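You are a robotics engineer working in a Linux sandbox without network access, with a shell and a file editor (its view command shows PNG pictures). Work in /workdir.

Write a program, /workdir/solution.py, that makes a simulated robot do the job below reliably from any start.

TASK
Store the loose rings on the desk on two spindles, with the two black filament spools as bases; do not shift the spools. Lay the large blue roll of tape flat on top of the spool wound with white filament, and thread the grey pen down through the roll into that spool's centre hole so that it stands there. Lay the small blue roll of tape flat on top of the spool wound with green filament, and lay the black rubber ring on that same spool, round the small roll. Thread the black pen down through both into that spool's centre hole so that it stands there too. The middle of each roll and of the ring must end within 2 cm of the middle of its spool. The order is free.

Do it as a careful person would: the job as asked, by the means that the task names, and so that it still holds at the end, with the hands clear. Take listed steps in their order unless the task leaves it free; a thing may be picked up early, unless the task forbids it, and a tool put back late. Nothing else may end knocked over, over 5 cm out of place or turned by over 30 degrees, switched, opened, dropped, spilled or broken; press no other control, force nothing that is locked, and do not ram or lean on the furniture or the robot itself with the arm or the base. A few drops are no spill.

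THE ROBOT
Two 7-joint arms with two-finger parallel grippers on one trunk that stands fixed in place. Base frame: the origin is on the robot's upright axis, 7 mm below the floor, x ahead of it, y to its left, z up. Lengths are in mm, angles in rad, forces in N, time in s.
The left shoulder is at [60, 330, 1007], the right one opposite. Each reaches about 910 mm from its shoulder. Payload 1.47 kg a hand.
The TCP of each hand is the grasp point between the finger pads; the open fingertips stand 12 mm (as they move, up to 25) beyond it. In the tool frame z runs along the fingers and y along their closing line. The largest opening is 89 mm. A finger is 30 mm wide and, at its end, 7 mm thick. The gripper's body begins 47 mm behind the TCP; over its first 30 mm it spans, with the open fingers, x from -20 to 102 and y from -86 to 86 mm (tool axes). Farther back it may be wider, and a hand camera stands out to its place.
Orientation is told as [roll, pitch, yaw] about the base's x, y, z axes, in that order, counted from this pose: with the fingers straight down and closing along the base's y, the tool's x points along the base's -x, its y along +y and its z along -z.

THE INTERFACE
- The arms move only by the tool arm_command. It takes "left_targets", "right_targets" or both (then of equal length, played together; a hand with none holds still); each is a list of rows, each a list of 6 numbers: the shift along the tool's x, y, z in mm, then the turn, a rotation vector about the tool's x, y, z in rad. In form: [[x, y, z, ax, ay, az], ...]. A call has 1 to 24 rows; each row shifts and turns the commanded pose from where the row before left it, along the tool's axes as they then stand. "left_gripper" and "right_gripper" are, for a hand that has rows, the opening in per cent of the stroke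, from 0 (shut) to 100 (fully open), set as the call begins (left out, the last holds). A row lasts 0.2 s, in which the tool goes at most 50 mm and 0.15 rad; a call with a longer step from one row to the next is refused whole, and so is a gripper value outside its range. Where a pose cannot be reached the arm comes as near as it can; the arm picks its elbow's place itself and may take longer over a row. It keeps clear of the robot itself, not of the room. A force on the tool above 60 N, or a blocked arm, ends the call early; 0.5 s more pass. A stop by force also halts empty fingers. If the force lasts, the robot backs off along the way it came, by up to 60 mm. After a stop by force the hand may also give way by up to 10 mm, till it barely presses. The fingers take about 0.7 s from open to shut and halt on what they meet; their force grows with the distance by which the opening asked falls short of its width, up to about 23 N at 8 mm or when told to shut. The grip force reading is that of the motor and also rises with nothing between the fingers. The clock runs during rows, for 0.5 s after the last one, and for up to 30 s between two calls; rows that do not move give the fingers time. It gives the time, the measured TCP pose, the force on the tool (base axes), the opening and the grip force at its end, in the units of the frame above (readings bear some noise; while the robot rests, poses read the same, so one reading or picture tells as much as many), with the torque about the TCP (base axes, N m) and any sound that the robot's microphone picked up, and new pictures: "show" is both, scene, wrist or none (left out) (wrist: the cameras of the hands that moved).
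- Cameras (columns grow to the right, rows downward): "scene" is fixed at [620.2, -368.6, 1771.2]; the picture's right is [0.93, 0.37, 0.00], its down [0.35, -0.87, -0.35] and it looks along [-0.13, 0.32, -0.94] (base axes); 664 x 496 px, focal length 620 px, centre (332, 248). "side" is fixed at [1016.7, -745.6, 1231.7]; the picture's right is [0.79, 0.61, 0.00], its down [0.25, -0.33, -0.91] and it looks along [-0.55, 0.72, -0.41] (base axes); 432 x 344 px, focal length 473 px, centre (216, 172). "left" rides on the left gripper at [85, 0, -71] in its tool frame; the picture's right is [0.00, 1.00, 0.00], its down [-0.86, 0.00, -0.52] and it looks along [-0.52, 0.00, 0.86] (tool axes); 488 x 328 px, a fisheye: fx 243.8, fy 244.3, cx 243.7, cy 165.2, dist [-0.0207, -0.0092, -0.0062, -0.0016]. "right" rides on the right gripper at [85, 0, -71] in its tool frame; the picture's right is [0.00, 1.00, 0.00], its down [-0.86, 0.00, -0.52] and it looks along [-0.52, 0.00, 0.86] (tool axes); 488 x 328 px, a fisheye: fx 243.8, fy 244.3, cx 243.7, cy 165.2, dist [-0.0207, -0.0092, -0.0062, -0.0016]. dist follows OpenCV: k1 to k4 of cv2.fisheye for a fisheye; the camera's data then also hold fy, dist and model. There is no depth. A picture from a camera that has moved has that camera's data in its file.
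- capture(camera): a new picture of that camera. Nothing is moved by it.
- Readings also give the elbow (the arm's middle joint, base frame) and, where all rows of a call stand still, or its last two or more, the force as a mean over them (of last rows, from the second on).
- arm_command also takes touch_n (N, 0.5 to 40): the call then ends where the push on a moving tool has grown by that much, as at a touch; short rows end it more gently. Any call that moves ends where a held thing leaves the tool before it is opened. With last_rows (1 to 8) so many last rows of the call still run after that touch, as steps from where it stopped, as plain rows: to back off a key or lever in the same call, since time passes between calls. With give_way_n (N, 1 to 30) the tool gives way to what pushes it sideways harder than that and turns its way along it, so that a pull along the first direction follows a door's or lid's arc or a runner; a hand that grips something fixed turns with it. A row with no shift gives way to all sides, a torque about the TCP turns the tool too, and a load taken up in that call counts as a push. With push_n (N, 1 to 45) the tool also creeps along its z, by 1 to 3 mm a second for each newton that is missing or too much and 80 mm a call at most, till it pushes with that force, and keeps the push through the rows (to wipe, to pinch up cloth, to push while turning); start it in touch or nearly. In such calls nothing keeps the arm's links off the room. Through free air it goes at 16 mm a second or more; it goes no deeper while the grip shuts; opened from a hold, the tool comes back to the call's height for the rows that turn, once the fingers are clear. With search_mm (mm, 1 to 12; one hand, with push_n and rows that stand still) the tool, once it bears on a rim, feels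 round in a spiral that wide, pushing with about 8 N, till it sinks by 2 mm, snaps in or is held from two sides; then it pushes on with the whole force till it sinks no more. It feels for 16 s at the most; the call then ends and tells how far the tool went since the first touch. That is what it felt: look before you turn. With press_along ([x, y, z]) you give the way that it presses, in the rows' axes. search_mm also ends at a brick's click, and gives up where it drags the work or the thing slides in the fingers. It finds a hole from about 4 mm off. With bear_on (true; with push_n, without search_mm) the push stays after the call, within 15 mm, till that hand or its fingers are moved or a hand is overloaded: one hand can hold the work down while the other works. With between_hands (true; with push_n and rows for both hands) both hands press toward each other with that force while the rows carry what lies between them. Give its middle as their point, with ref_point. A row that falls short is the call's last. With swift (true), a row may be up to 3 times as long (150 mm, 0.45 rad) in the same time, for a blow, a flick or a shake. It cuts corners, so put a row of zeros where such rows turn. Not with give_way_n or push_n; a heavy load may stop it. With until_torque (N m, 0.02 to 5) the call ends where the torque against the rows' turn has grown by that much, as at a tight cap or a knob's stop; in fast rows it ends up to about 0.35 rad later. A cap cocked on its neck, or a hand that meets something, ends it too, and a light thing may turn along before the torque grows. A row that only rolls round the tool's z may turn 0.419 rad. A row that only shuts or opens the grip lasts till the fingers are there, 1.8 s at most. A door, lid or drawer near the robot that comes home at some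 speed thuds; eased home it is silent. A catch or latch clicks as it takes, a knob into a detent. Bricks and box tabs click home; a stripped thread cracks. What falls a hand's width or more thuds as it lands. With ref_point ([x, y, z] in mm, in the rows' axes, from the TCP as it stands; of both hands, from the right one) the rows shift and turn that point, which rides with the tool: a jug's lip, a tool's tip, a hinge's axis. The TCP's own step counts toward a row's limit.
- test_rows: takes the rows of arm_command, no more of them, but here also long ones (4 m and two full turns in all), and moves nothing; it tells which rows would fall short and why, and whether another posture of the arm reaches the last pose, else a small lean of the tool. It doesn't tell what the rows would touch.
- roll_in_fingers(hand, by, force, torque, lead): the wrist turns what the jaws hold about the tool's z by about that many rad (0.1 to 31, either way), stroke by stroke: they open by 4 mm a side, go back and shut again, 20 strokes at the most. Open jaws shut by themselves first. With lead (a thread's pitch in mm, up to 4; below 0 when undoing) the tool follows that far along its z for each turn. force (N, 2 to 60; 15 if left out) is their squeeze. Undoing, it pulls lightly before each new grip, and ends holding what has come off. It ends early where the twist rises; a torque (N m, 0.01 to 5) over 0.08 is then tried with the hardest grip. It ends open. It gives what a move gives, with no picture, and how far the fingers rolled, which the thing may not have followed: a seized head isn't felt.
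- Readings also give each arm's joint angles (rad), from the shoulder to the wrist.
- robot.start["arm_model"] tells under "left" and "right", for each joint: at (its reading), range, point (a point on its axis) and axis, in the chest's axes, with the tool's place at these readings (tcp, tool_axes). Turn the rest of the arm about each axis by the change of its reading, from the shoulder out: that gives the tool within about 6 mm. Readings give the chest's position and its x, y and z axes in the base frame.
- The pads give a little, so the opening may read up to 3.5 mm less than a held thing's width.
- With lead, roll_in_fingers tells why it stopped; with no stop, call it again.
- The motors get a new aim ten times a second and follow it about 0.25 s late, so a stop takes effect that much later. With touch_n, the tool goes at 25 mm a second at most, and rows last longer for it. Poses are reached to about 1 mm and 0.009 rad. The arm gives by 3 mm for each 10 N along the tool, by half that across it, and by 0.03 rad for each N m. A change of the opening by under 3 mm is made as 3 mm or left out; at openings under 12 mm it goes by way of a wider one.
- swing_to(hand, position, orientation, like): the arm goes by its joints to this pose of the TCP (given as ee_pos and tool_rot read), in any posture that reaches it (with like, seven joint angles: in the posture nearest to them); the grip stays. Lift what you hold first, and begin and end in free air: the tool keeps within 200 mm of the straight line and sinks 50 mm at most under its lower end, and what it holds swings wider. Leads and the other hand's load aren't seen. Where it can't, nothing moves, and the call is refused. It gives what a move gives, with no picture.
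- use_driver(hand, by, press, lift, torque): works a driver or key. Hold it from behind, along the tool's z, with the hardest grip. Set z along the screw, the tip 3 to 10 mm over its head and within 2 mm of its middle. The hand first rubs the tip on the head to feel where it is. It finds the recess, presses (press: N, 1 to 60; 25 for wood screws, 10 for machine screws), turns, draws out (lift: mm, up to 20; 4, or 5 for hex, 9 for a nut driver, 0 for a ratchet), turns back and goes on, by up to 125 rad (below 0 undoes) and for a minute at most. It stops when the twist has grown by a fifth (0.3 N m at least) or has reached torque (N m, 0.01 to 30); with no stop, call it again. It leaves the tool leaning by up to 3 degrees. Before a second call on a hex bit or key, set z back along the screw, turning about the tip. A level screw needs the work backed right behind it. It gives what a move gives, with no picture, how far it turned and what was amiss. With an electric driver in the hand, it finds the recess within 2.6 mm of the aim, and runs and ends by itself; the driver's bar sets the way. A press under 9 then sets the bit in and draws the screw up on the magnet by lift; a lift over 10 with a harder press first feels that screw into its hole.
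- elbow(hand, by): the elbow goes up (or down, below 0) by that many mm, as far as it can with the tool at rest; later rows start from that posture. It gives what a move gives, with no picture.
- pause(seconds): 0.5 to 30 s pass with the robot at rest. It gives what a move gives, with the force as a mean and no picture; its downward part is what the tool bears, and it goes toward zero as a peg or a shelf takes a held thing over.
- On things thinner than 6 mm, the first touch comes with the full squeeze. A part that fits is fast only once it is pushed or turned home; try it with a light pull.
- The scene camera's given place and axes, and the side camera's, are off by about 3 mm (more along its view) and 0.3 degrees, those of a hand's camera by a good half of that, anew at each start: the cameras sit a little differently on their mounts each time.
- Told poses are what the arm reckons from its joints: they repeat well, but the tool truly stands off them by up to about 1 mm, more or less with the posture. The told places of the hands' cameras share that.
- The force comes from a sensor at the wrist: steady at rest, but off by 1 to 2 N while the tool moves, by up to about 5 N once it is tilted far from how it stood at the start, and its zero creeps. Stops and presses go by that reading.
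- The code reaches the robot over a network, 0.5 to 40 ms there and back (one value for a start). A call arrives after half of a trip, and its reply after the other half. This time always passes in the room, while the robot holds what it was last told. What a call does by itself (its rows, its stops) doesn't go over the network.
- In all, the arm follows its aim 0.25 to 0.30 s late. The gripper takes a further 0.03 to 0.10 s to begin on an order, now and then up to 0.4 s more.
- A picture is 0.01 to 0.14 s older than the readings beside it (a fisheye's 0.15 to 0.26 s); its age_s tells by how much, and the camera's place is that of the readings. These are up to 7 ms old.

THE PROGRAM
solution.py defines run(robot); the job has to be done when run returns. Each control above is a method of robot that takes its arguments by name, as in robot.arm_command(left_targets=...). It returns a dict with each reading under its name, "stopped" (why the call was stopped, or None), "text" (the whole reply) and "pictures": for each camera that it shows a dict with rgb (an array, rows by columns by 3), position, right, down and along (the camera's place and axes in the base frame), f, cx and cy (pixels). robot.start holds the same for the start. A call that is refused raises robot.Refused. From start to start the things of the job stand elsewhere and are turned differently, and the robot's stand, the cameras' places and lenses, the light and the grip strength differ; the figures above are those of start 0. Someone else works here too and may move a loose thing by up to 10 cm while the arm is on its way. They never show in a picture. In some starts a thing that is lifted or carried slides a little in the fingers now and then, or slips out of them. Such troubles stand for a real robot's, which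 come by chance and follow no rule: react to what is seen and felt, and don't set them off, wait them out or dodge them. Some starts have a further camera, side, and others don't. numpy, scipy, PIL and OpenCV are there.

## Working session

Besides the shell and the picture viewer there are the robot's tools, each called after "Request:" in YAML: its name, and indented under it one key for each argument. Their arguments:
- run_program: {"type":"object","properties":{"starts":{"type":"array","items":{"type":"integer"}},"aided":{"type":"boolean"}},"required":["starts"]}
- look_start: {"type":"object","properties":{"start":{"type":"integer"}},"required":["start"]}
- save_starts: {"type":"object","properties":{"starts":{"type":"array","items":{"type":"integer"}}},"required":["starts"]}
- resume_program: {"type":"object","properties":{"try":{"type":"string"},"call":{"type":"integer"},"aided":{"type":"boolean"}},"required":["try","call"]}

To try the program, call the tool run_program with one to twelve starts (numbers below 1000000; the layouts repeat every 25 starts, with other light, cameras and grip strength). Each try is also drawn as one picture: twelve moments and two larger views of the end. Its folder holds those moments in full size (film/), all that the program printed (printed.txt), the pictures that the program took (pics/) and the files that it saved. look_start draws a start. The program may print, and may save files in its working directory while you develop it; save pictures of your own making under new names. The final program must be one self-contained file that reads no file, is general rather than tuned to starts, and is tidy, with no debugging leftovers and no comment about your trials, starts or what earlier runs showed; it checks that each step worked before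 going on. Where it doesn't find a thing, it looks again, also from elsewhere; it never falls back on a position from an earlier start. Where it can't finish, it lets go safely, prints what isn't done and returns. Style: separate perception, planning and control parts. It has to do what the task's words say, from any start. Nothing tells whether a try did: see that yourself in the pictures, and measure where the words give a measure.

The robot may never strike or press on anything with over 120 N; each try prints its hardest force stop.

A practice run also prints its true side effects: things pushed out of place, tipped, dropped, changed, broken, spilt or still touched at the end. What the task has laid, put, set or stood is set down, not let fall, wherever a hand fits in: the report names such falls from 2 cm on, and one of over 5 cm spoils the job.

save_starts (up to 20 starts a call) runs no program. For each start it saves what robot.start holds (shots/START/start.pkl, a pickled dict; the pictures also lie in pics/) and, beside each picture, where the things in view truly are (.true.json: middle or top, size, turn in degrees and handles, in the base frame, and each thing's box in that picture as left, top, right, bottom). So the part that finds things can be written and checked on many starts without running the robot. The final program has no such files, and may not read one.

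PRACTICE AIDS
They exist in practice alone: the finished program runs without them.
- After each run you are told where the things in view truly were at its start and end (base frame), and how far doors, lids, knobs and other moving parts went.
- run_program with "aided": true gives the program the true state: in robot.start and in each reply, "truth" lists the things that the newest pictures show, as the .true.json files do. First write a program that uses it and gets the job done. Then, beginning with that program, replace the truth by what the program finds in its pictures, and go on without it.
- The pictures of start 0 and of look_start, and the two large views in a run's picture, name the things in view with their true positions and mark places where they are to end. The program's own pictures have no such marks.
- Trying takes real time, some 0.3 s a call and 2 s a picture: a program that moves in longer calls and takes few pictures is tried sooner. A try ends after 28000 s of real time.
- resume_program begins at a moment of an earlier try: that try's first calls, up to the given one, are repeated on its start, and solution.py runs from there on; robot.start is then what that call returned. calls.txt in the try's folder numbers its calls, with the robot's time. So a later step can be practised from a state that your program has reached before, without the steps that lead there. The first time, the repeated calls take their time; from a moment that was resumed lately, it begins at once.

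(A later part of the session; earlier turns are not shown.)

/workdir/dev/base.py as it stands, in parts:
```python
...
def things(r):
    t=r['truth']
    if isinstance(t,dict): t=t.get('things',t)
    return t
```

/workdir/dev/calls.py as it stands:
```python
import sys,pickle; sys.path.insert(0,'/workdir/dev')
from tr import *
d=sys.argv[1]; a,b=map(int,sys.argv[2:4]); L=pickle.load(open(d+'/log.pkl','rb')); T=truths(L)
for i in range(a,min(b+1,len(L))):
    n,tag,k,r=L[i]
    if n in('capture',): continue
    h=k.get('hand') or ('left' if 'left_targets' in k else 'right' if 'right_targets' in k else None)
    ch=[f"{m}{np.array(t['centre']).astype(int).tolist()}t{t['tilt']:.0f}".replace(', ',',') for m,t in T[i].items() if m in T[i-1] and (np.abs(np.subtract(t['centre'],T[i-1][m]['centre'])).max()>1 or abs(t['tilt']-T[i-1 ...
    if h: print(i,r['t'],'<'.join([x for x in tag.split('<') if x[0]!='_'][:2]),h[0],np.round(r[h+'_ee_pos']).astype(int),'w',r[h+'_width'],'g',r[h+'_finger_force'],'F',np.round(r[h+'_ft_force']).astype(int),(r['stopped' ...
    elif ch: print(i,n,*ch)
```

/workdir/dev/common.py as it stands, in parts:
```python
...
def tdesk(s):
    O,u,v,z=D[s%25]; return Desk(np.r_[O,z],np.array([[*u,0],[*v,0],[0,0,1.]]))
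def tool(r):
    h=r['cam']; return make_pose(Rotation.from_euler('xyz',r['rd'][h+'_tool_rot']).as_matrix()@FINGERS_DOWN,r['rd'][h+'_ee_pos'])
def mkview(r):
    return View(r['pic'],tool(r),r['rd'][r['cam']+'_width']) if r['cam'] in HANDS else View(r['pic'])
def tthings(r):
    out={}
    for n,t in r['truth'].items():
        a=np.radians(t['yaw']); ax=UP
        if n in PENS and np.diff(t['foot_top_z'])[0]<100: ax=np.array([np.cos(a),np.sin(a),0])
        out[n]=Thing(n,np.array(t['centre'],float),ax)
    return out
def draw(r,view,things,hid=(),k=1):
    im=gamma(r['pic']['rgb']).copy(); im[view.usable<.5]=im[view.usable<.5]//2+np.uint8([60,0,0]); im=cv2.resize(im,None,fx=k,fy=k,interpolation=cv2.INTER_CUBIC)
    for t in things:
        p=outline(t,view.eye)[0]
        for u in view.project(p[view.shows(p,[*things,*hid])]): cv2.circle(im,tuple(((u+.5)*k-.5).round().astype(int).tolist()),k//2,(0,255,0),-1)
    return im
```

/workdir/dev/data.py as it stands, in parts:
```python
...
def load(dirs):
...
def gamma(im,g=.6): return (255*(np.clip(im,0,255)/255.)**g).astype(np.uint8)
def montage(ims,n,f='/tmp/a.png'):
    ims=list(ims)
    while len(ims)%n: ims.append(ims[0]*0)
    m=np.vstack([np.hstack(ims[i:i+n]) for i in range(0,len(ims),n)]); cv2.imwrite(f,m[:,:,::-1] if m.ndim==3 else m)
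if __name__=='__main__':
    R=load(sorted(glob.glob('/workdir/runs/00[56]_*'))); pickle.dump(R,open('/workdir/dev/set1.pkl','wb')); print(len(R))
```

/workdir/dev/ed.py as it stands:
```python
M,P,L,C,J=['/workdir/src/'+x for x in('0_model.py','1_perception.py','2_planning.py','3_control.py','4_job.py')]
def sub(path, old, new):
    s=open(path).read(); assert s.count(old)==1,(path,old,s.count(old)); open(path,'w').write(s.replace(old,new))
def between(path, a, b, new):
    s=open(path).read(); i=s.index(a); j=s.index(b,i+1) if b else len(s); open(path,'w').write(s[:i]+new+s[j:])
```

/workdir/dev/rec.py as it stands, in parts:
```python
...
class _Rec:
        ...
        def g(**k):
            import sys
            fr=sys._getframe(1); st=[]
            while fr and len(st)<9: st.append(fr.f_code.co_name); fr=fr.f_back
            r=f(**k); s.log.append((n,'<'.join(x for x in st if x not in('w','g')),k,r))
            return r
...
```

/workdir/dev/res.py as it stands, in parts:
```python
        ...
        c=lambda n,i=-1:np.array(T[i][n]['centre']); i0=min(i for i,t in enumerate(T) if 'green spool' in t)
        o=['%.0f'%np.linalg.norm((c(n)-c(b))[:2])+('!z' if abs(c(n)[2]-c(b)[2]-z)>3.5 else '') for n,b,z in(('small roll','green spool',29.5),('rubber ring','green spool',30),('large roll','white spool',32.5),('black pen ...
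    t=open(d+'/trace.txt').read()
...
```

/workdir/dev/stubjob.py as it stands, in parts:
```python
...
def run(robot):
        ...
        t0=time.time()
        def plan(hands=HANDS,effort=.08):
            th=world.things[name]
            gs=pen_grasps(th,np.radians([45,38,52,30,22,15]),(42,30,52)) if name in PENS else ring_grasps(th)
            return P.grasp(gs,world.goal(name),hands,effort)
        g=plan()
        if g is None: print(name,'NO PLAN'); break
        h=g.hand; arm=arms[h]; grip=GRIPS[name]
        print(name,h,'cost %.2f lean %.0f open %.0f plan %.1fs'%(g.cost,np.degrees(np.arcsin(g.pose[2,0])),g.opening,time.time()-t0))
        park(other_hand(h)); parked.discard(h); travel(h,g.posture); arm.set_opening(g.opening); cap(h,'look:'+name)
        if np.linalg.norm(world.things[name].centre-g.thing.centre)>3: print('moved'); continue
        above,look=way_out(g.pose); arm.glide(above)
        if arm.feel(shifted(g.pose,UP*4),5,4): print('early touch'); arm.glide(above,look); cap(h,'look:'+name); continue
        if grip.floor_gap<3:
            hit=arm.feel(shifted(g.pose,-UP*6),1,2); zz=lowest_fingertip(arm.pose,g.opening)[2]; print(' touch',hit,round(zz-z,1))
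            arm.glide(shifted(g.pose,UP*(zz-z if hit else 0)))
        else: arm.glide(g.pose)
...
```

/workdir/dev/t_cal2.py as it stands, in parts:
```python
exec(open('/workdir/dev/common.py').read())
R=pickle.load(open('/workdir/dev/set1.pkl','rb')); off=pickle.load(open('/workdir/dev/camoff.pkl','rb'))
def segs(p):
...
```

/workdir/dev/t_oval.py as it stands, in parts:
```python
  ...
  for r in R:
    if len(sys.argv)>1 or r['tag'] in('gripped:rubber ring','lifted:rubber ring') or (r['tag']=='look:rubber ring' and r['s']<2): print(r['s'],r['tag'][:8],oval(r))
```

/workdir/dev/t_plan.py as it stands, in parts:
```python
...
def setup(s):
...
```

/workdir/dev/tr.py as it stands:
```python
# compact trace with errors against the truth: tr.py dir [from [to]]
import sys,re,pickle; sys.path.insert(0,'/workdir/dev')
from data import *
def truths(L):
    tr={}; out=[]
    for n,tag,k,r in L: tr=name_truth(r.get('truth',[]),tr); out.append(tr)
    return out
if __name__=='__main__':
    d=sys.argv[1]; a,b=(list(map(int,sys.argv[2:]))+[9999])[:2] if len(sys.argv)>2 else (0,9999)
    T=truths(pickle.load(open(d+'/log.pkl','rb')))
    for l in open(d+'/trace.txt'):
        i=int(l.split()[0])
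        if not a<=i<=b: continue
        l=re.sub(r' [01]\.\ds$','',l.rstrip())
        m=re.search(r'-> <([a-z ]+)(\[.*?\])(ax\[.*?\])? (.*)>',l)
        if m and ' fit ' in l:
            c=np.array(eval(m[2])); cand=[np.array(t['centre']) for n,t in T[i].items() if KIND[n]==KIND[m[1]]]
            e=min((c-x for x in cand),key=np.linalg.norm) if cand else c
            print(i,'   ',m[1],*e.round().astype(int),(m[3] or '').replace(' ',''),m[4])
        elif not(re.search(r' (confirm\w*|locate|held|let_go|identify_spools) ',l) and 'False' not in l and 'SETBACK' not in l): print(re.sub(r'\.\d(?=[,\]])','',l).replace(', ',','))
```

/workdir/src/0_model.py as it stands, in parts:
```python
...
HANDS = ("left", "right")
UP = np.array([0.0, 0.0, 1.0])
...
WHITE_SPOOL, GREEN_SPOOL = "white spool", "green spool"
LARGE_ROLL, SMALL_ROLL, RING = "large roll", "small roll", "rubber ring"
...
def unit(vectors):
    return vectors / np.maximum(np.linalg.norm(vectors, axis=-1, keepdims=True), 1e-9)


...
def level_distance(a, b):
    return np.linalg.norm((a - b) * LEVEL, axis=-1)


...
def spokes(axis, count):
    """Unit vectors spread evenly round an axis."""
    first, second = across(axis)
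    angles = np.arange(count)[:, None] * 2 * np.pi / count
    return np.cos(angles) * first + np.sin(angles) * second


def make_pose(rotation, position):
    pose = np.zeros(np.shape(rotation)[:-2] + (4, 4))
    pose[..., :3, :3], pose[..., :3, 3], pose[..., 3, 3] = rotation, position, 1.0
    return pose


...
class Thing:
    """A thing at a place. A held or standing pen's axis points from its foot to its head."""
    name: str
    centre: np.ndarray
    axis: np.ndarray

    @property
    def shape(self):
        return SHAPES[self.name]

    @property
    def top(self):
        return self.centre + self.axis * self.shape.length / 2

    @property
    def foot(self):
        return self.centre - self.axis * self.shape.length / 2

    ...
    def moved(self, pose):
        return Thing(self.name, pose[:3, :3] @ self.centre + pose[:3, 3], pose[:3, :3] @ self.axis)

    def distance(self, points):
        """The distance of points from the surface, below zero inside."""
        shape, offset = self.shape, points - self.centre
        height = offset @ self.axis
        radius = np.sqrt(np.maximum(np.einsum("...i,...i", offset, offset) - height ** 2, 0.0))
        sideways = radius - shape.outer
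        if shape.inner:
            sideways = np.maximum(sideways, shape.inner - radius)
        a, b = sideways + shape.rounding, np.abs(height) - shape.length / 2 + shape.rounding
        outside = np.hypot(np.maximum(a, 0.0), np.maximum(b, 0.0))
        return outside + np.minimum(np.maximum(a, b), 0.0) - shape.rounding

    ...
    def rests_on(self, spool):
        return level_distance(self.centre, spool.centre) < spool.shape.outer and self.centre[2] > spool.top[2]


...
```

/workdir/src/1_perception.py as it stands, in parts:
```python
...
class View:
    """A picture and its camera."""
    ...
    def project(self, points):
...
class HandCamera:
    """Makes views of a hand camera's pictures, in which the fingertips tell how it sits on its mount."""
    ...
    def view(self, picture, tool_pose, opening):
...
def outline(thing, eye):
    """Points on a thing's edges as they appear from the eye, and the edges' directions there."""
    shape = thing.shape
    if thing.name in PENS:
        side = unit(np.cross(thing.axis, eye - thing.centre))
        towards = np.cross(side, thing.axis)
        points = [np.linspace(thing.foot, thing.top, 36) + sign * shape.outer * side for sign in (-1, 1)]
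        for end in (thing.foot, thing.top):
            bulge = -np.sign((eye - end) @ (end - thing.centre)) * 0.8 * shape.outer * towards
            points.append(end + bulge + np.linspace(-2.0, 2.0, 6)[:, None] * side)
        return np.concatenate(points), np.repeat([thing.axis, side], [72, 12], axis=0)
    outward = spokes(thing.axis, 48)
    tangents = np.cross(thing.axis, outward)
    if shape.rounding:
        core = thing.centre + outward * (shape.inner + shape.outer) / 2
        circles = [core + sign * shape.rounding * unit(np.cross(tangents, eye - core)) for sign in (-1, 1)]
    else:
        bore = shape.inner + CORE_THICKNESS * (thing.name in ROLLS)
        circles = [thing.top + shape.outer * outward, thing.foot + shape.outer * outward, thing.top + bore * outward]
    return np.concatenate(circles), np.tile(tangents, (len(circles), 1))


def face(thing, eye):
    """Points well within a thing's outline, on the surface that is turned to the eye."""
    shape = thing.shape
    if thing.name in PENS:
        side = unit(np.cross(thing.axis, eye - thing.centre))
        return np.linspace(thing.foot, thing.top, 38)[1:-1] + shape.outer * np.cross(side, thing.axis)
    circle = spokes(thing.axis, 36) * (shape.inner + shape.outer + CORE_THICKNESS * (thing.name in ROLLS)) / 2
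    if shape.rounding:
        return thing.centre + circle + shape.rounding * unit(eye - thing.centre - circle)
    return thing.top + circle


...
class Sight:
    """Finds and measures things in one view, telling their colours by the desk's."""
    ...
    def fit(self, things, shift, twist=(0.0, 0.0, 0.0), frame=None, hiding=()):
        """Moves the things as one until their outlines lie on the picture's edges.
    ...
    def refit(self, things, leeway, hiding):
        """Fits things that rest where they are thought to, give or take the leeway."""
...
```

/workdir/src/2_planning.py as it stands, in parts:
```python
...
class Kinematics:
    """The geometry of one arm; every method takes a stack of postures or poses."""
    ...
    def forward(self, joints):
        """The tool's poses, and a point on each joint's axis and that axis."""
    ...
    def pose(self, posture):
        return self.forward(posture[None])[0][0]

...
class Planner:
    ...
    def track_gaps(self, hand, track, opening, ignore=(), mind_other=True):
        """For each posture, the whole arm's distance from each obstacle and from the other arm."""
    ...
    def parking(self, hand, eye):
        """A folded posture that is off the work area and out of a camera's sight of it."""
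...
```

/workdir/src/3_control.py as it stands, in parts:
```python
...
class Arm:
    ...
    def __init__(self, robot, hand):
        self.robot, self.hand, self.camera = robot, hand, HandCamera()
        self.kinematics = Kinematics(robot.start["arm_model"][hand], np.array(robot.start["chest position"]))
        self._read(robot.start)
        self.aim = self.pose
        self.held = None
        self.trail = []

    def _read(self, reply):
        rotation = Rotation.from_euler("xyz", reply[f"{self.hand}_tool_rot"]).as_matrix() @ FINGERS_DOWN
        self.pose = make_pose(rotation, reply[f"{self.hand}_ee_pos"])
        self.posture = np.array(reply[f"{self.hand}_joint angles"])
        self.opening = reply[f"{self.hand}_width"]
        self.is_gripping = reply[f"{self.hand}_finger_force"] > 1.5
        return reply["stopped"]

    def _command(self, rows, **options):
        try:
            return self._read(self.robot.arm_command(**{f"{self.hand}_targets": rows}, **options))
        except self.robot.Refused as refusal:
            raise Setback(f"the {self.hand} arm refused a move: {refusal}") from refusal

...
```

View /workdir/runs/017_start3/film.png

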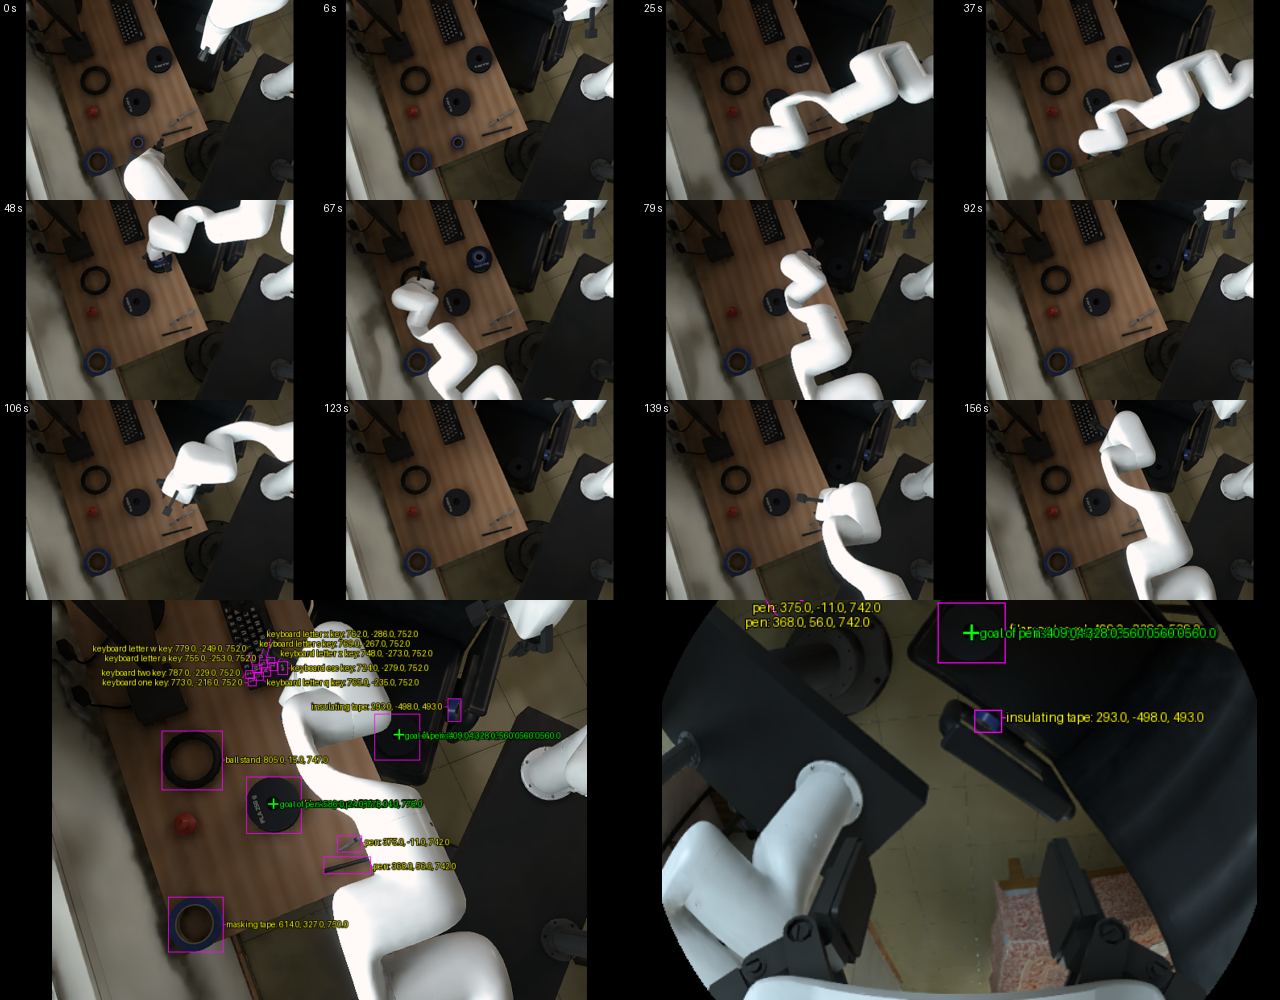

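```bash
cd /workdir && sed -i "s/if x\[0\]!='_'/if x[:1] not in '_'/" dev/calls.py && python3 dev/calls.py runs/017_start4 48 59;  python3 dev/calls.py runs/017_start4 81 88; python3 dev/tr.py runs/017_start4 54 70 | grep -v pen; python3 - <<'E'
import sys,pickle,glob; sys.path.insert(0,'/workdir/dev')
from tr import *
from scipy.spatial.transform import Rotation
for d in sorted(glob.glob('/workdir/runs/00[56]_*')+glob.glob('/workdir/runs/01[67]_*')):
    L=pickle.load(open(d+'/log.pkl','rb')); T=truths(L); o=[]; ln=0
    z0=[t for t in T if 'rubber ring' in t][0]['rubber ring']['centre'][2]
    for (n,tag,k,r),t in zip(L,T):
        if n!='arm_command': continue
        h='left' if 'left_targets' in k else 'right'; q=t['rubber ring']
        if 15<r[h+'_width']<24 and r[h+'_finger_force']>1 and np.linalg.norm(np.subtract(r[h+'_ee_pos'],q['centre']))<75:
            o.append((r[h+'_width'],round(r[h+'_finger_force']),int(q['tilt']))); ln=np.degrees(np.arcsin(-Rotation.from_euler('xyz',r[h+'_tool_rot']).as_matrix()[2,0]))
    print(d[14:],'lean %.0f'%ln,*[x for i,x in enumerate(o[:7]) if i in(0,2,4)])
E
grep -n "fell short" runs/017_start1/trace.txt | head -2
```

```text
48 71.7 set_opening<pick_up l [777  -2 767] w 22.8 g 14.4 F [0 0 0] 
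49 72.6 set_opening<pick_up l [777  -2 767] w 22.8 g 14.0 F [0 0 0] 
50 74.9 glide<put_down l [777  -2 846] w 22.4 g 13.7 F [ 0  0 -1]  rubber ring[823,36,826]t1
51 78.0 glide<put_down l [ 612 -154  846] w 22.4 g 13.2 F [ 0  0 -1]  rubber ring[669,-139,826]t1
54 79.9 glide<lower l [ 610 -154  846] w 22.4 g 13.5 F [ 0  0 -1] 
55 82.6 feel<lower l [ 610 -154  813] w 22.4 g 13.4 F [ 0  0 -1]  rubber ring[668,-139,793]t1
56 84.7 feel<lower l [ 610 -154  809] w 22.4 g 13.8 F [0 0 0] row 8 : the force on the tool changed by as rubber ring[668,-139,789]t1
57 85.9 set_opening<release l [ 610 -154  809] w 30.0 g 0.0 F [0 0 0]  rubber ring[669,-153,788]t4 small roll[674,-137,787]t0
58 87.8 glide<release l [ 601 -126  924] w 29.7 g 0.1 F [0 0 0] 
81 115.2 set_opening<pick_up l [592 196 767] w 20.5 g 26.2 F [-1  0  1] 
82 116.6 glide<put_down l [593 195 827] w 9.6 g 0.1 F [0 0 0] row 4 : the held thing left the tool; the c large roll[627,227,750]t0
83 117.8 set_opening<release l [593 195 827] w 31.7 g 0.0 F [0 0 0] 
84 119.8 glide<release l [593 195 947] w 31.7 g 0.0 F [0 0 0] 
85 121.7 swing<travel l [ 325  330 1077] w 31.7 g 0.0 F [ 0 -1  0] 
87 124.5 swing<travel l [556  49 985] w 31.7 g 0.1 F [0 0 0] 
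56   lower [] -> True
60     rubber ring -4 14 -1  v1.14 e0.40 c1.00
60   confirm [rubber ring] -> False
60  put_down [rubber ring[673,-135,784]] -> SETBACK the rubber ring is not seen where it was set down
60 store [rubber ring] -> SETBACK the rubber ring is not seen where it was set down
65     white spool -2 -1 -1  v1.39 e0.97 c1.00
65     white spool -2 0 -1  v1.39 e0.97 c1.00
68     green spool -2 -4 0  v3.06 e0.75 c0.97
68     green spool -2 -2 2  v0.48 e0.82 c0.90
68     small roll -1 -1 0  v1.44 e0.94 c1.00
68     rubber ring -3 12 -3  v1.14 e0.52 c0.98
68     large roll -8 6 0  v1.43 e0.93 c1.00
68 survey [] -> None
68  grasp [large roll[618,235,749] large roll[593,-17,789]] -> G(left cost0.3 lean0 o42 [585,202,767])
005_start0 lean -10 (22.1, 22, 0) (21.6, 23, 0) (21.6, 23, 2)
005_start4 lean 28 (21.1, 26, 0) (21.1, 26, 0) (21.1, 26, 0)
006_start1 lean -0 (22.4, 28, 0) (22.4, 28, 0) (22.4, 28, 0)
006_start11 lean 35 (19.2, 28, 0) (19.2, 28, 0) (19.2, 28, 0)
006_start12 lean -20 (21.1, 28, 1) (21.1, 28, 1) (21.1, 28, 0)
006_start13 lean 0 (22.1, 27, 0) (22.1, 26, 0) (22.1, 27, 0)
006_start2 lean -20 (20.5, 28, 1) (20.5, 28, 1) (20.5, 28, 1)
006_start3 lean 20 (21.1, 24, 0) (21.1, 24, 0) (21.1, 24, 0)
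006_start5 lean -0 (21.2, 28, 0) (21.2, 28, 0) (21.2, 28, 0)
006_start7 lean -20 (21.3, 28, 0) (21.3, 28, 0) (21.3, 28, 0)
016_start0 lean 20 (22.1, 10, 0) (22.1, 11, 0) (22.1, 10, 1)
016_start2 lean 20 (22.1, 15, 1) (22.1, 16, 1) (21.8, 15, 2)
017_start1 lean -0 (22.7, 14, 0) (22.7, 13, 0) (22.7, 13, 0)
017_start11 lean 28 (20.8, 9, 0) (19.6, 6, 12) (19.6, 6, 12)
017_start13 lean -0 (21.6, 13, 0) (21.6, 14, 0) (21.6, 13, 0)
017_start3 lean 28 (20.4, 9, 1) (19.6, 5, 1)
017_start4 lean -20 (22.8, 14, 0) (22.4, 14, 1) (22.4, 14, 1)
017_start5 lean -10 (21.5, 13, 0) (21.5, 12, 1) (21.5, 13, 1)
155:154  put_down [grey pen[489.3, 411.2, 815.1]] -> SETBACK the right arm did not get through: it fell short 0.1s
156:154 store [grey pen] -> SETBACK the right arm did not get through: it fell short 0.8s
```

```bash
cd /workdir && python3 - <<'E'
s=open('dev/common.py').read()
s=s.replace("return View(r['pic'],tool(r),r['rd'][r['cam']+'_width']) if r['cam'] in HANDS","return CAMS.setdefault((r['dir'],r['cam']),HandCamera()).view(r['pic'],tool(r),r['rd'][r['cam']+'_width']) if r['cam'] in HANDS").replace("def mkview","CAMS={}\ndef mkview")
s+='''def crop(r,v,things,hid=(),half=80,k=2):
    im=np.pad(draw(r,v,things,hid,k),((400,400),(400,400),(0,0))); x,y=np.clip(v.project(things[0].centre),0,r['pic']['rgb'].shape[1::-1]).astype(int)*k+400
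    return im[y-half*k:y+half*k,x-half*k:x+half*k]
'''
open('dev/common.py','w').write(s)
E
cat > dev/t_ring.py <<'E'
exec(open('/workdir/dev/common.py').read())
R=load(sorted(glob.glob('/workdir/runs/01[67]_*'))); rng=np.random.default_rng(0); ims=[]; seen=set()
for r in R:
    if r['cam'] not in HANDS: continue
    T=tthings(r); t=T[RING]
    if not(t.rests_on(T[GREEN_SPOOL]) and t.centre[2]<T[GREEN_SPOOL].top[2]+12) or r['rd'][r['cam']+'_finger_force']>1: continue
    key=(r['s'],*(tool(r)[:3,3]//20)); v=mkview(r)
    if key in seen or np.linalg.norm(v.project(t.centre)-v.middle)>110: continue
    seen.add(key); S=Sight(v,tdesk(r['s'])); oth=[x for m,x in T.items() if m!=RING]; o=[]
    for d in spokes(UP,5)*12:
        f=S.refit([replace(t,centre=t.centre+d)],8,oth); o.append('%.0f:%.2f'%(level_distance(f.thing.centre,t.centre),f.edges))
    print(r['s'],r['i'],r['tag'].split('<')[2],*o)
    if r['s']in(4,2): ims.append(crop(r,v,[f.thing],oth,95))
montage(ims[:8],4)
E
OMP_NUM_THREADS=1 python3 dev/t_ring.py; python3 dev/calls.py runs/017_start1 147 157; python3 - <<'E'
import pickle
L=pickle.load(open('/workdir/runs/017_start1/log.pkl','rb'))
for i in (152,153,154): print(L[i][3].get('right_joint angles'),L[i][3]['text'][:330].split('t: ')[0])
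print(L[154][3]['left_ee_pos'],L[154][3]['left_joint angles'])
E
```

```text
0 58 put_down 2:0.87 2:0.87 2:0.87 2:0.87 2:0.87
0 114 put_down 0:0.83 0:0.83 1:0.83 0:0.83 0:0.83
0 153 look_at 3:0.79 3:0.79 3:0.79 3:0.79 3:0.79
2 59 put_down 2:0.66 1:0.66 2:0.66 2:0.66 2:0.66
2 115 put_down 4:0.62 4:0.62 4:0.62 4:0.62 4:0.62
2 154 look_at 1:0.69 1:0.69 1:0.69 1:0.69 1:0.69
1 58 put_down 1:0.86 1:0.86 1:0.86 1:0.86 1:0.86
1 166 look_at 1:0.86 0:0.85 0:0.85 1:0.85 1:0.85
1 195 look_at 0:0.84 0:0.84 0:0.84 0:0.84 0:0.84
1 224 look_at 1:0.73 1:0.73 1:0.73 1:0.72 1:0.72
1 227 look_at 1:0.90 1:0.89 1:0.89 1:0.90 1:0.89
1 340 look_at 0:0.85 0:0.86 0:0.86 0:0.86 0:0.86
11 59 put_down 1:0.71 1:0.74 1:0.72 1:0.74 1:0.77
11 84 put_down 2:0.73 0:0.76 0:0.76 0:0.77 1:0.77
11 117 put_down 1:0.73 1:0.74 1:0.73 1:0.73 1:0.73
11 147 put_down 3:0.73 3:0.73 3:0.73 3:0.73 3:0.73
11 152 look_at 5:0.88 3:0.93 3:0.93 4:0.91 5:0.90
11 155 look_at 1:0.82 1:0.82 1:0.82 1:0.82 1:0.81
13 58 put_down 2:0.72 2:0.72 2:0.72 2:0.72 2:0.72
13 107 look_at 3:0.83 7:0.89 25:0.77 8:0.89 9:0.90
13 110 look_at 2:0.67 2:0.66 2:0.66 2:0.66 2:0.68
13 156 put_down 1:0.64 1:0.64 2:0.64 2:0.65 1:0.65
13 185 put_down 5:0.76 2:0.77 3:0.77 7:0.77 7:0.77
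13 190 look_at 5:0.85 4:0.85 4:0.85 5:0.85 5:0.84
4 60 put_down 1:0.61 3:0.65 3:0.66 3:0.66 1:0.60
4 65 look_at 5:0.61 5:0.61 5:0.62 16:0.59 4:0.62
4 68 look_at 2:0.66 3:0.69 3:0.69 2:0.66 2:0.66
4 97 pick_up 2:0.58 2:0.58 2:0.58 2:0.58 2:0.58
4 102 look_at 1:0.67 1:0.67 2:0.67 1:0.66 1:0.66
4 105 look_at 1:0.61 1:0.61 1:0.61 1:0.61 1:0.61
4 133 pick_up 3:0.57 2:0.58 2:0.58 3:0.58 3:0.57
4 144 look_at 1:0.76 1:0.76 1:0.76 1:0.76 1:0.76
4 153 look_at 3:0.71 4:0.71 4:0.71 3:0.72 3:0.71
4 156 look_at 2:0.77 2:0.78 2:0.78 2:0.77 2:0.77
4 182 look_at 1:0.72 1:0.72 1:0.72 1:0.72 1:0.72
4 192 look_at 4:0.67 4:0.66 4:0.67 4:0.68 3:0.67
4 219 put_down 2:0.76 2:0.76 2:0.76 2:0.76 2:0.75
5 59 put_down 1:0.84 1:0.84 1:0.84 1:0.84 1:0.84
5 151 look_at 7:0.81 8:0.81 7:0.80 5:0.80 4:0.80
5 155 look_at 2:0.87 2:0.87 2:0.87 2:0.88 2:0.87
5 158 look_at 1:0.88 1:0.88 1:0.88 1:0.88 1:0.88
147 203.1 feel<descend r [375 266 772] w 27.7 g 0.0 F [-1  0  1] row 10 : the force on the tool changed by 
148 203.9 glide<descend r [375 265 773] w 27.7 g 0.1 F [-1  0  0] 
151 206.6 set_opening<pick_up r [375 265 773] w 10.4 g 18.1 F [-1  0  0] 
152 207.6 set_opening<pick_up r [375 265 773] w 10.4 g 18.1 F [-1  0  0] 
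153 208.4 glide<put_down r [374 265 782] w 10.4 g 17.3 F [-1  0  0]  grey pen[351,308,755]t3
154 213.0 glide<put_down r [344 335 875] w 10.4 g 18.0 F [-1  0  0]  grey pen[353,349,822]t77
155 217.9 glide<let_go r [376 265 778] w 10.4 g 18.1 F [-1  0  0]  grey pen[352,308,752]t3
156 219.7 feel<let_go r [376 265 772] w 10.4 g 18.2 F [-1  0  1]  grey pen[353,308,748]t2
157 220.9 set_opening<release r [375 265 772] w 26.3 g 0.1 F [-1  0  0]  grey pen[352,308,748]t0
[0.826, 0.826, 0.129, 1.573, 1.07, 0.716, -2.004] 
[0.826, 0.805, 0.127, 1.581, 1.063, 0.723, -1.988] 
[1.559, 0.738, -0.435, 1.511, -0.086, 0.508, -1.958] 
[52.3, 595.1, 1076.7] [-1.621, -0.73, 0.014, 2.342, 0.009, 1.531, -0.822]
```

View /tmp/a.png

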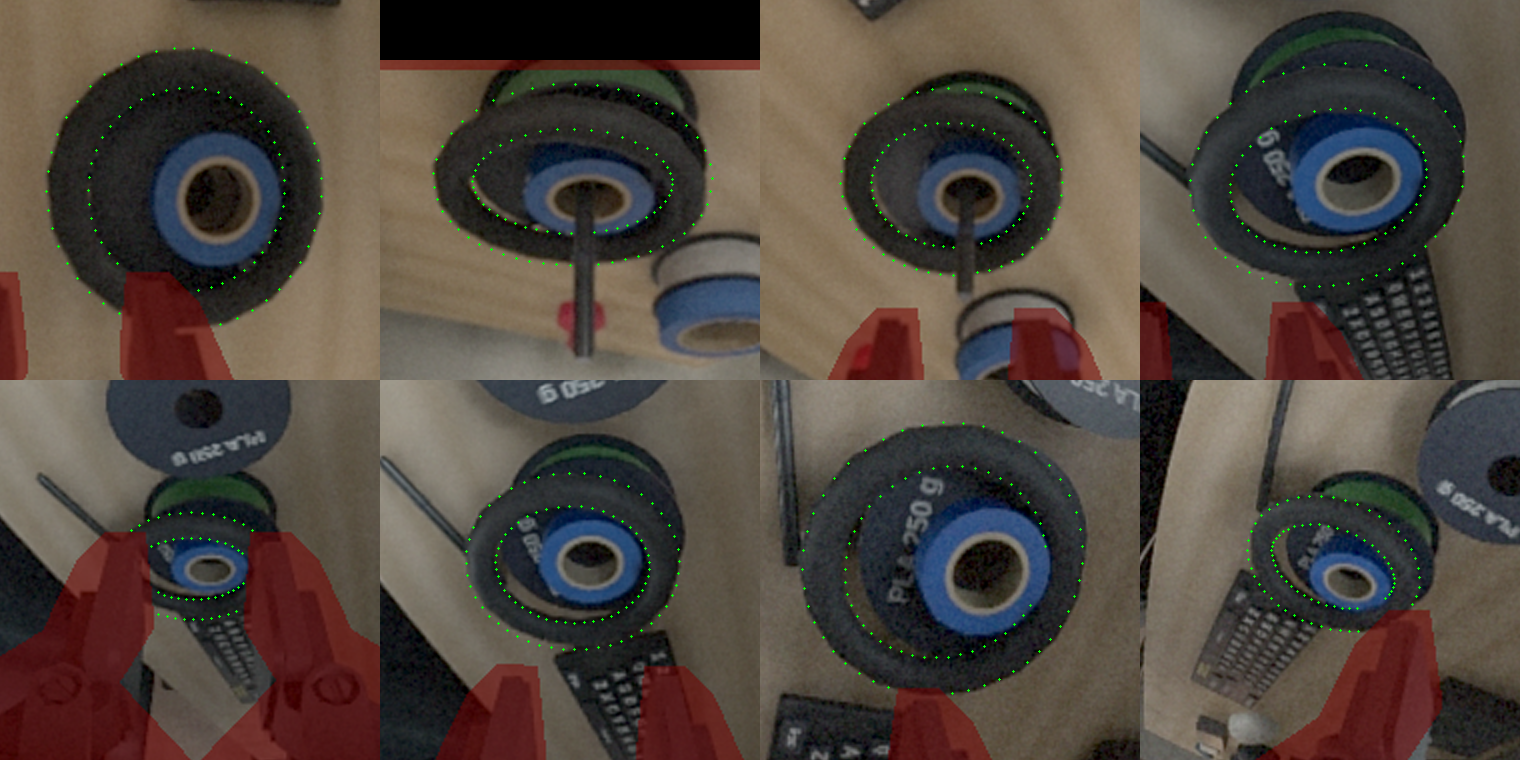

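```bash
cd /workdir && cat > /tmp/m.py <<'E'
exec(open('/workdir/dev/common.py').read()); exec(open('/workdir/src/2_planning.py').read())
L=pickle.load(open('/workdir/runs/017_start1/log.pkl','rb')); st=L[0][3]; r=L[154][3]
print([l for l in r['text'].split('\n') if not l.startswith(('left_','right_','chest'))])
K={h:Kinematics(st['arm_model'][h],np.array(st['chest position'])) for h in HANDS}
print(st['arm_model']['right']['range'])
for h in HANDS: print(h,K[h].forward(np.array([r[h+'_joint angles']]))[1][0].round().astype(int).tolist())
st=pickle.load(open('/workdir/shots/0/start.pkl','rb')); ims=[]
for c in('scene','side'):
    v=View(st['pictures'][c]); im=gamma(st['pictures'][c]['rgb'],.5).copy()
    for p in [(60,y,z) for y in(-330,330) for z in(740,1007)]+[(0,0,z) for z in (740,1007,1300)]+[(x,0,740) for x in (-100,100,200)]:
        u=tuple(v.project(np.array(p,float)).round().astype(int).tolist()); cv2.circle(im,u,2,(255,0,0),-1); cv2.putText(im,str(p),u,0,.3,(255,255,0))
    ims.append(cv2.resize(im,(664,496)))
montage(ims,2)
E
python3 /tmp/m.py
```

```text
['t: 213.0', 'right hand out of reach, approached as far as the arm can: row 20 (row 20: the arm would meet the other arm; short by 7.0 mm and 0.087 rad)', "right joints allow a turn about the tool's z of: [0.0, -1.396]"]
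[[-3.05433, 3.05433], [-2.02458, 2.05949], [-3.05433, 3.05433], [-0.05236, 3.15905], [-3.05433, 3.05433], [-1.65806, 3.10669], [-3.05433, 3.05433]]
left [[60, 330, 1007], [60, 330, 1007], [70, 135, 1225], [69, 174, 1260], [56, 519, 1324], [56, 519, 1324], [52, 595, 1227]]
right [[60, -330, 1007], [60, -330, 1007], [62, -133, 1224], [85, -98, 1192], [231, 193, 1058], [231, 193, 1058], [281, 291, 1004]]
```

View /tmp/a.png

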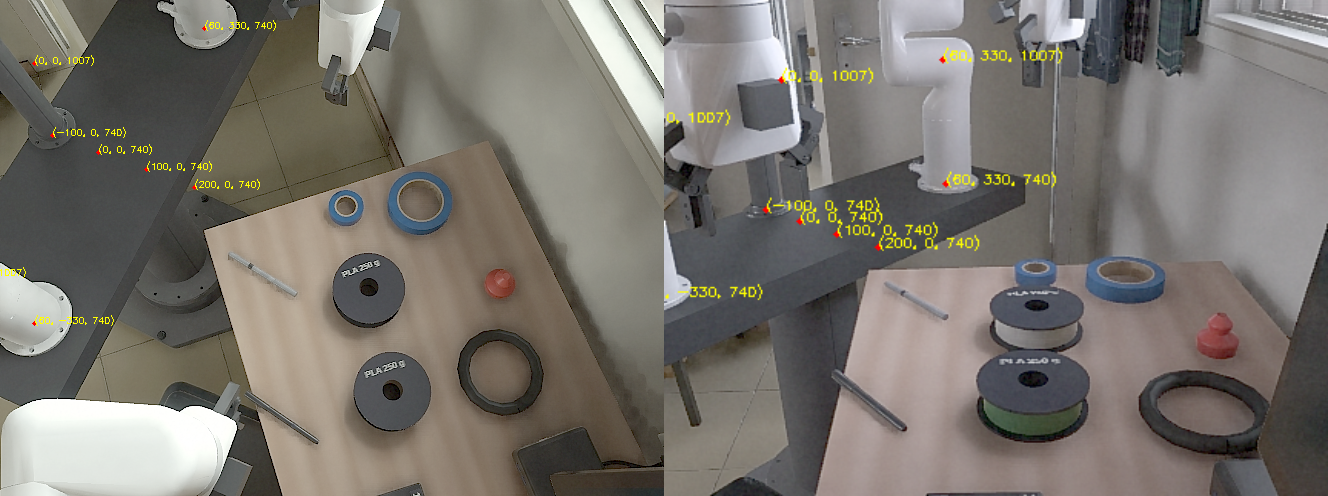

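```bash
cd /workdir && python3 - <<'E'
exec(open('/workdir/dev/ed.py').read())
sub(M,'''    """A thing at a place. A held or standing pen's axis points from its foot to its head."""
    name: str
    centre: np.ndarray
    axis: np.ndarray
''','''    """A thing at a place. A held or standing pen's axis points from its foot to its head.

    A squeezed ring is shorter along the vector squash, by the share that its length gives.
    """
    name: str
    centre: np.ndarray
    axis: np.ndarray
    squash: np.ndarray = field(default_factory=lambda: np.zeros(3))
''')
sub(M,'''        return Thing(self.name, pose[:3, :3] @ self.centre + pose[:3, 3], pose[:3, :3] @ self.axis)
''','''        rotation = pose[:3, :3]
        return Thing(self.name, rotation @ self.centre + pose[:3, 3], rotation @ self.axis, rotation @ self.squash)

    def outward(self, count):
        """Vectors round the axis that lead from it to the unit radius."""
        vectors = spokes(self.axis, count)
        return vectors - np.outer(vectors @ self.squash, unit(self.squash))
''')
sub(M,'''        height = offset @ self.axis
''','''        if self.squash.any():
            offset = offset + (offset @ self.squash)[..., None] * unit(self.squash) / (1 - np.linalg.norm(self.squash))
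        height = offset @ self.axis
''')
sub(P,'outward = spokes(thing.axis, 48)','outward = thing.outward(48)')
sub(P,'circle = spokes(thing.axis, 36)','circle = thing.outward(36)')
E
cat > /tmp/m.py <<'E'
exec(open('/workdir/dev/common.py').read())
R=[r for r in pickle.load(open('/workdir/dev/set1.pkl','rb')) if r['tag']=='lifted:rubber ring']
R+=[r for r in load(sorted(glob.glob('/workdir/runs/017_*'))) if r['cam'] in HANDS and r['rd'][r['cam']+'_finger_force']>1 and 45<r['i']<58]
ims=[]
for r in R:
    T=tthings(r); v=mkview(r); S=Sight(v,tdesk(r['s'])); tp=tool(r); t=T[RING]; oth=[x for m,x in T.items() if m!=RING]
    out=tp[:3,1]*np.sign(tp[:3,1]@(t.centre-tp[:3,3])); tilt=r['truth'][RING]['tilt']; a=np.radians(tilt)*(tilt>5)
    t=replace(t,centre=t.centre+59*(out*(1-np.cos(a))+UP*np.sin(a))); o=[]; fs=[]
    for q in (0,.03,.06,.09,.12):
        f=S.fit([replace(t,centre=t.centre-59*q*out,squash=q*out)],(2,1.5,2),(.05,.05,.05),make_pose(tp[:3,:3],t.centre-59*out),oth); m=t.moved(f.motion); fs.append(f)
        o.append('%.2f/%.0f/%.0f'%(f.edges,np.linalg.norm(m.centre-T[RING].centre),np.degrees(m.tilt)))
    print(r['s'],'tilt',tilt,*o); ims.append(cv2.resize(draw(r,v,[max(fs,key=lambda f:f.edges).thing],oth,2),None,fx=.4,fy=.4,interpolation=cv2.INTER_AREA))
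montage(ims[:16],4)
E
OMP_NUM_THREADS=1 python3 /tmp/m.py
```

```text
0 tilt 0 0.87/5/3 0.90/4/2 0.91/2/1 0.93/2/1 0.92/2/2
4 tilt 0 0.96/3/4 0.96/1/2 0.96/1/2 0.95/3/4 0.82/5/6
1 tilt 0 0.84/2/2 0.84/1/1 0.85/2/0 0.76/3/2 0.61/5/2
11 tilt 0 0.88/3/2 0.89/2/1 0.88/2/1 0.86/4/4 0.83/6/6
12 tilt 1 0.85/6/4 0.90/5/3 0.92/3/1 0.94/1/1 0.93/2/0
13 tilt 0 0.94/1/3 0.94/1/2 0.96/3/0 0.95/4/1 0.95/6/2
2 tilt 1 0.85/5/2 0.91/4/2 0.97/3/1 0.97/4/0 0.96/5/1
3 tilt 0 0.96/5/7 0.97/4/5 0.97/2/3 0.98/0/2 0.96/2/3
5 tilt 0 0.88/7/5 0.95/6/3 0.98/4/2 0.98/2/1 0.97/1/1
7 tilt 0 0.92/3/1 0.95/2/1 0.98/1/1 0.98/3/1 0.95/5/2
1 tilt 0 0.78/1/2 0.79/1/1 0.76/2/2 0.75/3/3 0.66/6/4
11 tilt 12 0.49/11/6 0.92/2/10 0.91/1/8 0.91/1/6 0.85/3/5
13 tilt 0 0.90/2/2 0.92/1/1 0.94/2/1 0.90/4/2 0.80/5/4
3 tilt 39 0.26/39/3 0.24/41/4 0.27/44/2 0.25/44/3 0.32/33/8
4 tilt 1 0.81/7/2 0.83/5/2 0.79/4/1 0.83/1/1 0.71/3/0
5 tilt 1 0.90/7/4 0.89/5/2 0.91/4/2 0.90/2/1 0.90/1/1
```

View /tmp/a.png

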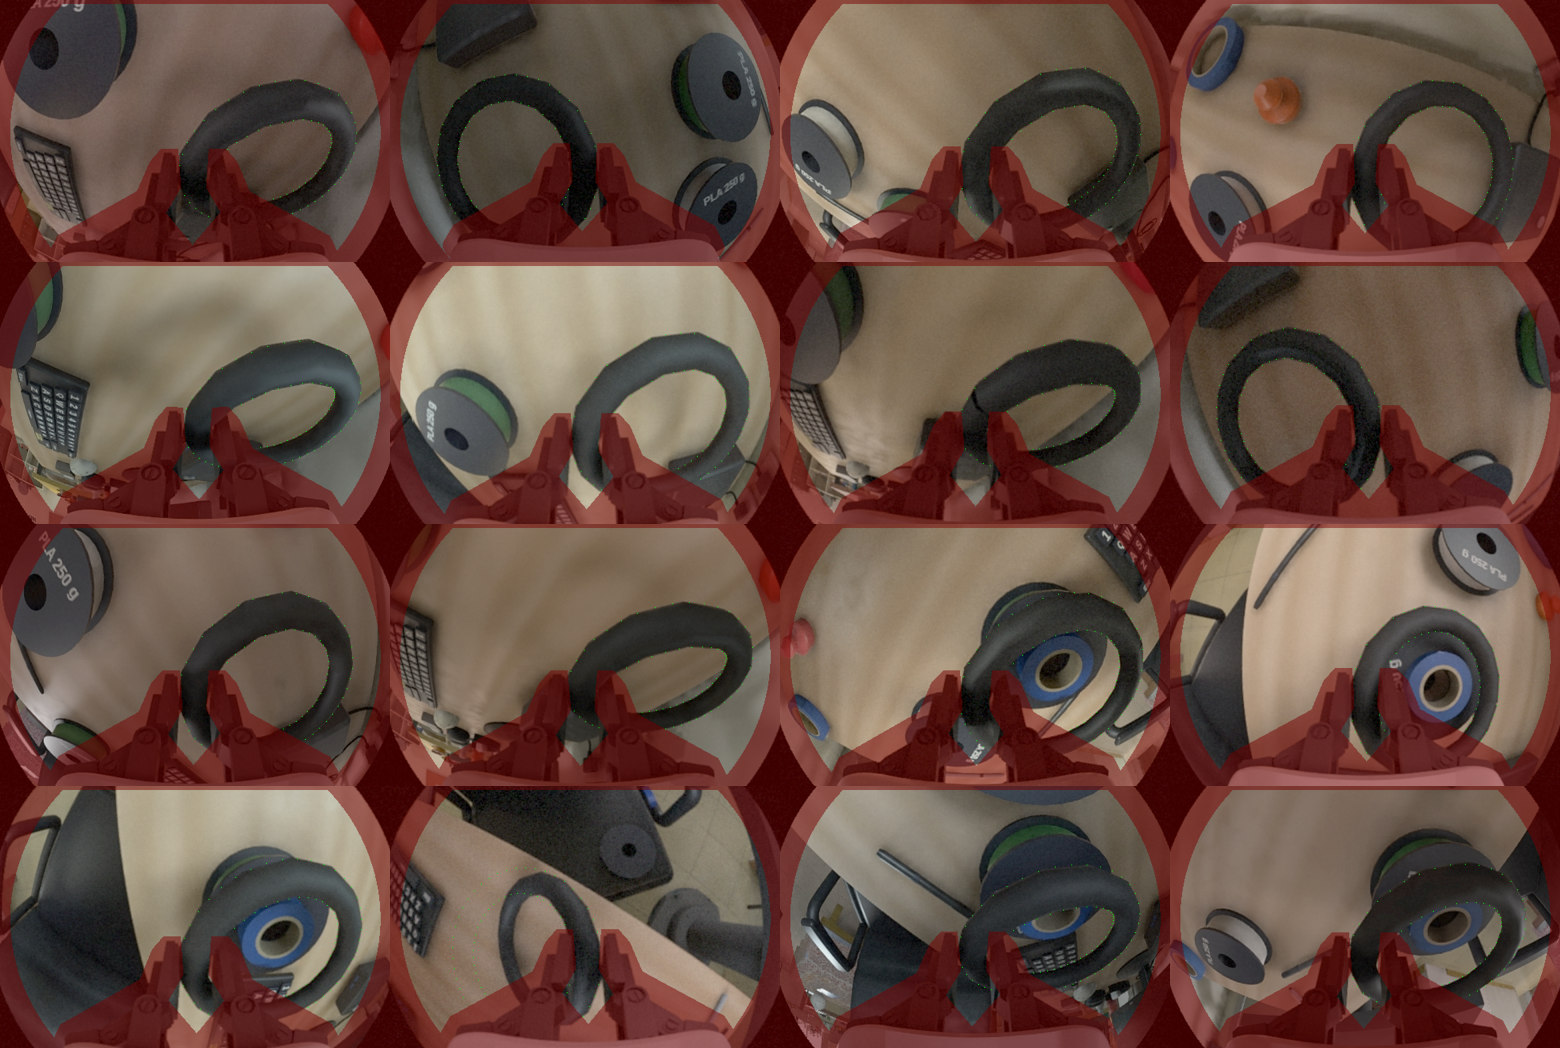

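```bash
cd /workdir && grep -n "lower.*False" runs/017_start4/trace.txt; python3 dev/calls.py runs/017_start4 196 218 | cut -c1-150; python3 dev/tr.py runs/017_start4 197 208; cat > /tmp/m.py <<'E'
import sys; sys.path.insert(0,'/workdir/dev')
from t_plan import *
for s in (4,3):
    w,arms,P=setup(s); L=pickle.load(open(f'/workdir/runs/017_start{s}/log.pkl','rb')); r=[x[3] for x in L if 't' in x[3]][-1]
    for h in HANDS: arms[h]._read(r)
    a=arms['left']; q=P.parking('left',L[0][3]['pictures']['scene']['position']); g=P.track_gaps('left',np.linspace(a.posture,q,30),a.opening)
    print(a.posture,q.round(2),arms['right'].posture); print(g[0].round(),g.min(0).round(),g[-1].round(),sep='\n')
E
python3 /tmp/m.py
```

```text
416:247   lower [] -> False 0.0s
417:250   lower [] -> False 0.0s
196 263.7 swing<travel l [586 199 887] w 31.7 g 0.1 F [0 0 0] 
197 266.1 set_opening<pick_up l [586 199 887] w 41.6 g 0.1 F [0 0 0] 
200 268.8 glide<pick_up l [594 193 802] w 41.6 g 0.0 F [0 0 0] 
203 271.7 feel<descend l [593 193 772] w 41.6 g 0.1 F [0 0 0] 
204 273.3 feel<descend l [594 192 767] w 41.6 g 0.0 F [0 0 0] 
207 275.7 set_opening<pick_up l [594 192 767] w 20.5 g 26.1 F [0 0 0]  large roll[626,225,751]t0
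208 276.7 set_opening<pick_up l [594 192 767] w 20.5 g 26.1 F [0 0 1] 
209 278.1 glide<put_down l [593 193 827] w 20.5 g 25.6 F [ 0  0 -1]  large roll[626,226,811]t0
210 281.2 glide<put_down l [549 -34 827] w 20.5 g 26.1 F [ 0  0 -1]  large roll[592,-17,810]t0
213 283.1 glide<lower l [551 -34 827] w 20.5 g 25.8 F [ 0  0 -2]  large roll[594,-18,810]t0
214 284.7 feel<lower l [550 -34 813] w 20.5 g 26.2 F [ 0  0 -1]  large roll[593,-18,796]t0
215 287.1 feel<lower l [550 -34 807] w 20.5 g 26.1 F [0 0 0] row 10 : the force on the tool changed by a large roll[593,-18,791]t0
216 288.3 set_opening<release l [550 -34 807] w 32.0 g 0.0 F [0 0 0] 
217 290.2 glide<release l [550 -34 928] w 32.0 g 0.1 F [0 0 0] 
199     large roll 0 -1 0  v1.30 e0.99 c1.00
199   adjusted [G(left cost0.3 lean0 o42 [586,199,767]) large roll[593,-17,789]] -> G(left cost0.3 lean0 o42 [593,192,767])
202     large roll 0 -1 0  v1.15 e0.97 c1.00
204   descend [G(left cost0.3 lean0 o42 [593,192,767])] -> True
206     large roll 0 -1 0  v1.05 e0.96 c1.00
208  pick_up [G(left cost0.3 lean0 o42 [586,199,767]) large roll[593,-17,789]] -> True
[0.101 0.81  0.171 1.042 0.59  1.546 1.194] [-1.7  -0.73  0.    2.34  0.    1.53  1.19] [-0.169 -0.731 -0.017  2.342 -0.016  1.529 -1.227]
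[184. 201. 177. 171. 219. 291. 149. 188.  34.  99. 215. 204. 272. 497.
 445.]
[ 184.  201.  177.  171.  219.  291.  149.  188. -152. -147.  215.  204.
  272.  497.  334.]
[184. 706. 486. 488. 472. 634. 537. 659. 151.  94. 685. 689. 757. 697.
 334.]
[ 0.759  0.754  0.012  1.004 -0.138  1.173  0.546] [-1.5  -0.73  0.    2.34  0.    1.53  0.55] [-0.213 -0.73   0.009  2.34   0.003  1.531 -0.981]
[185. 265. 342. 431. 313. 345. 191. 169. 339. 282. 189. 184. 151. 251.
 157.]
[ 185.  238.  285.  267.  313.  335.  187.  169. -132.  -98.  189.  171.
  151.  251.  157.]
[185. 699. 416. 470. 434. 399. 510. 642. 148.  91. 701. 705. 773. 713.
 320.]
```

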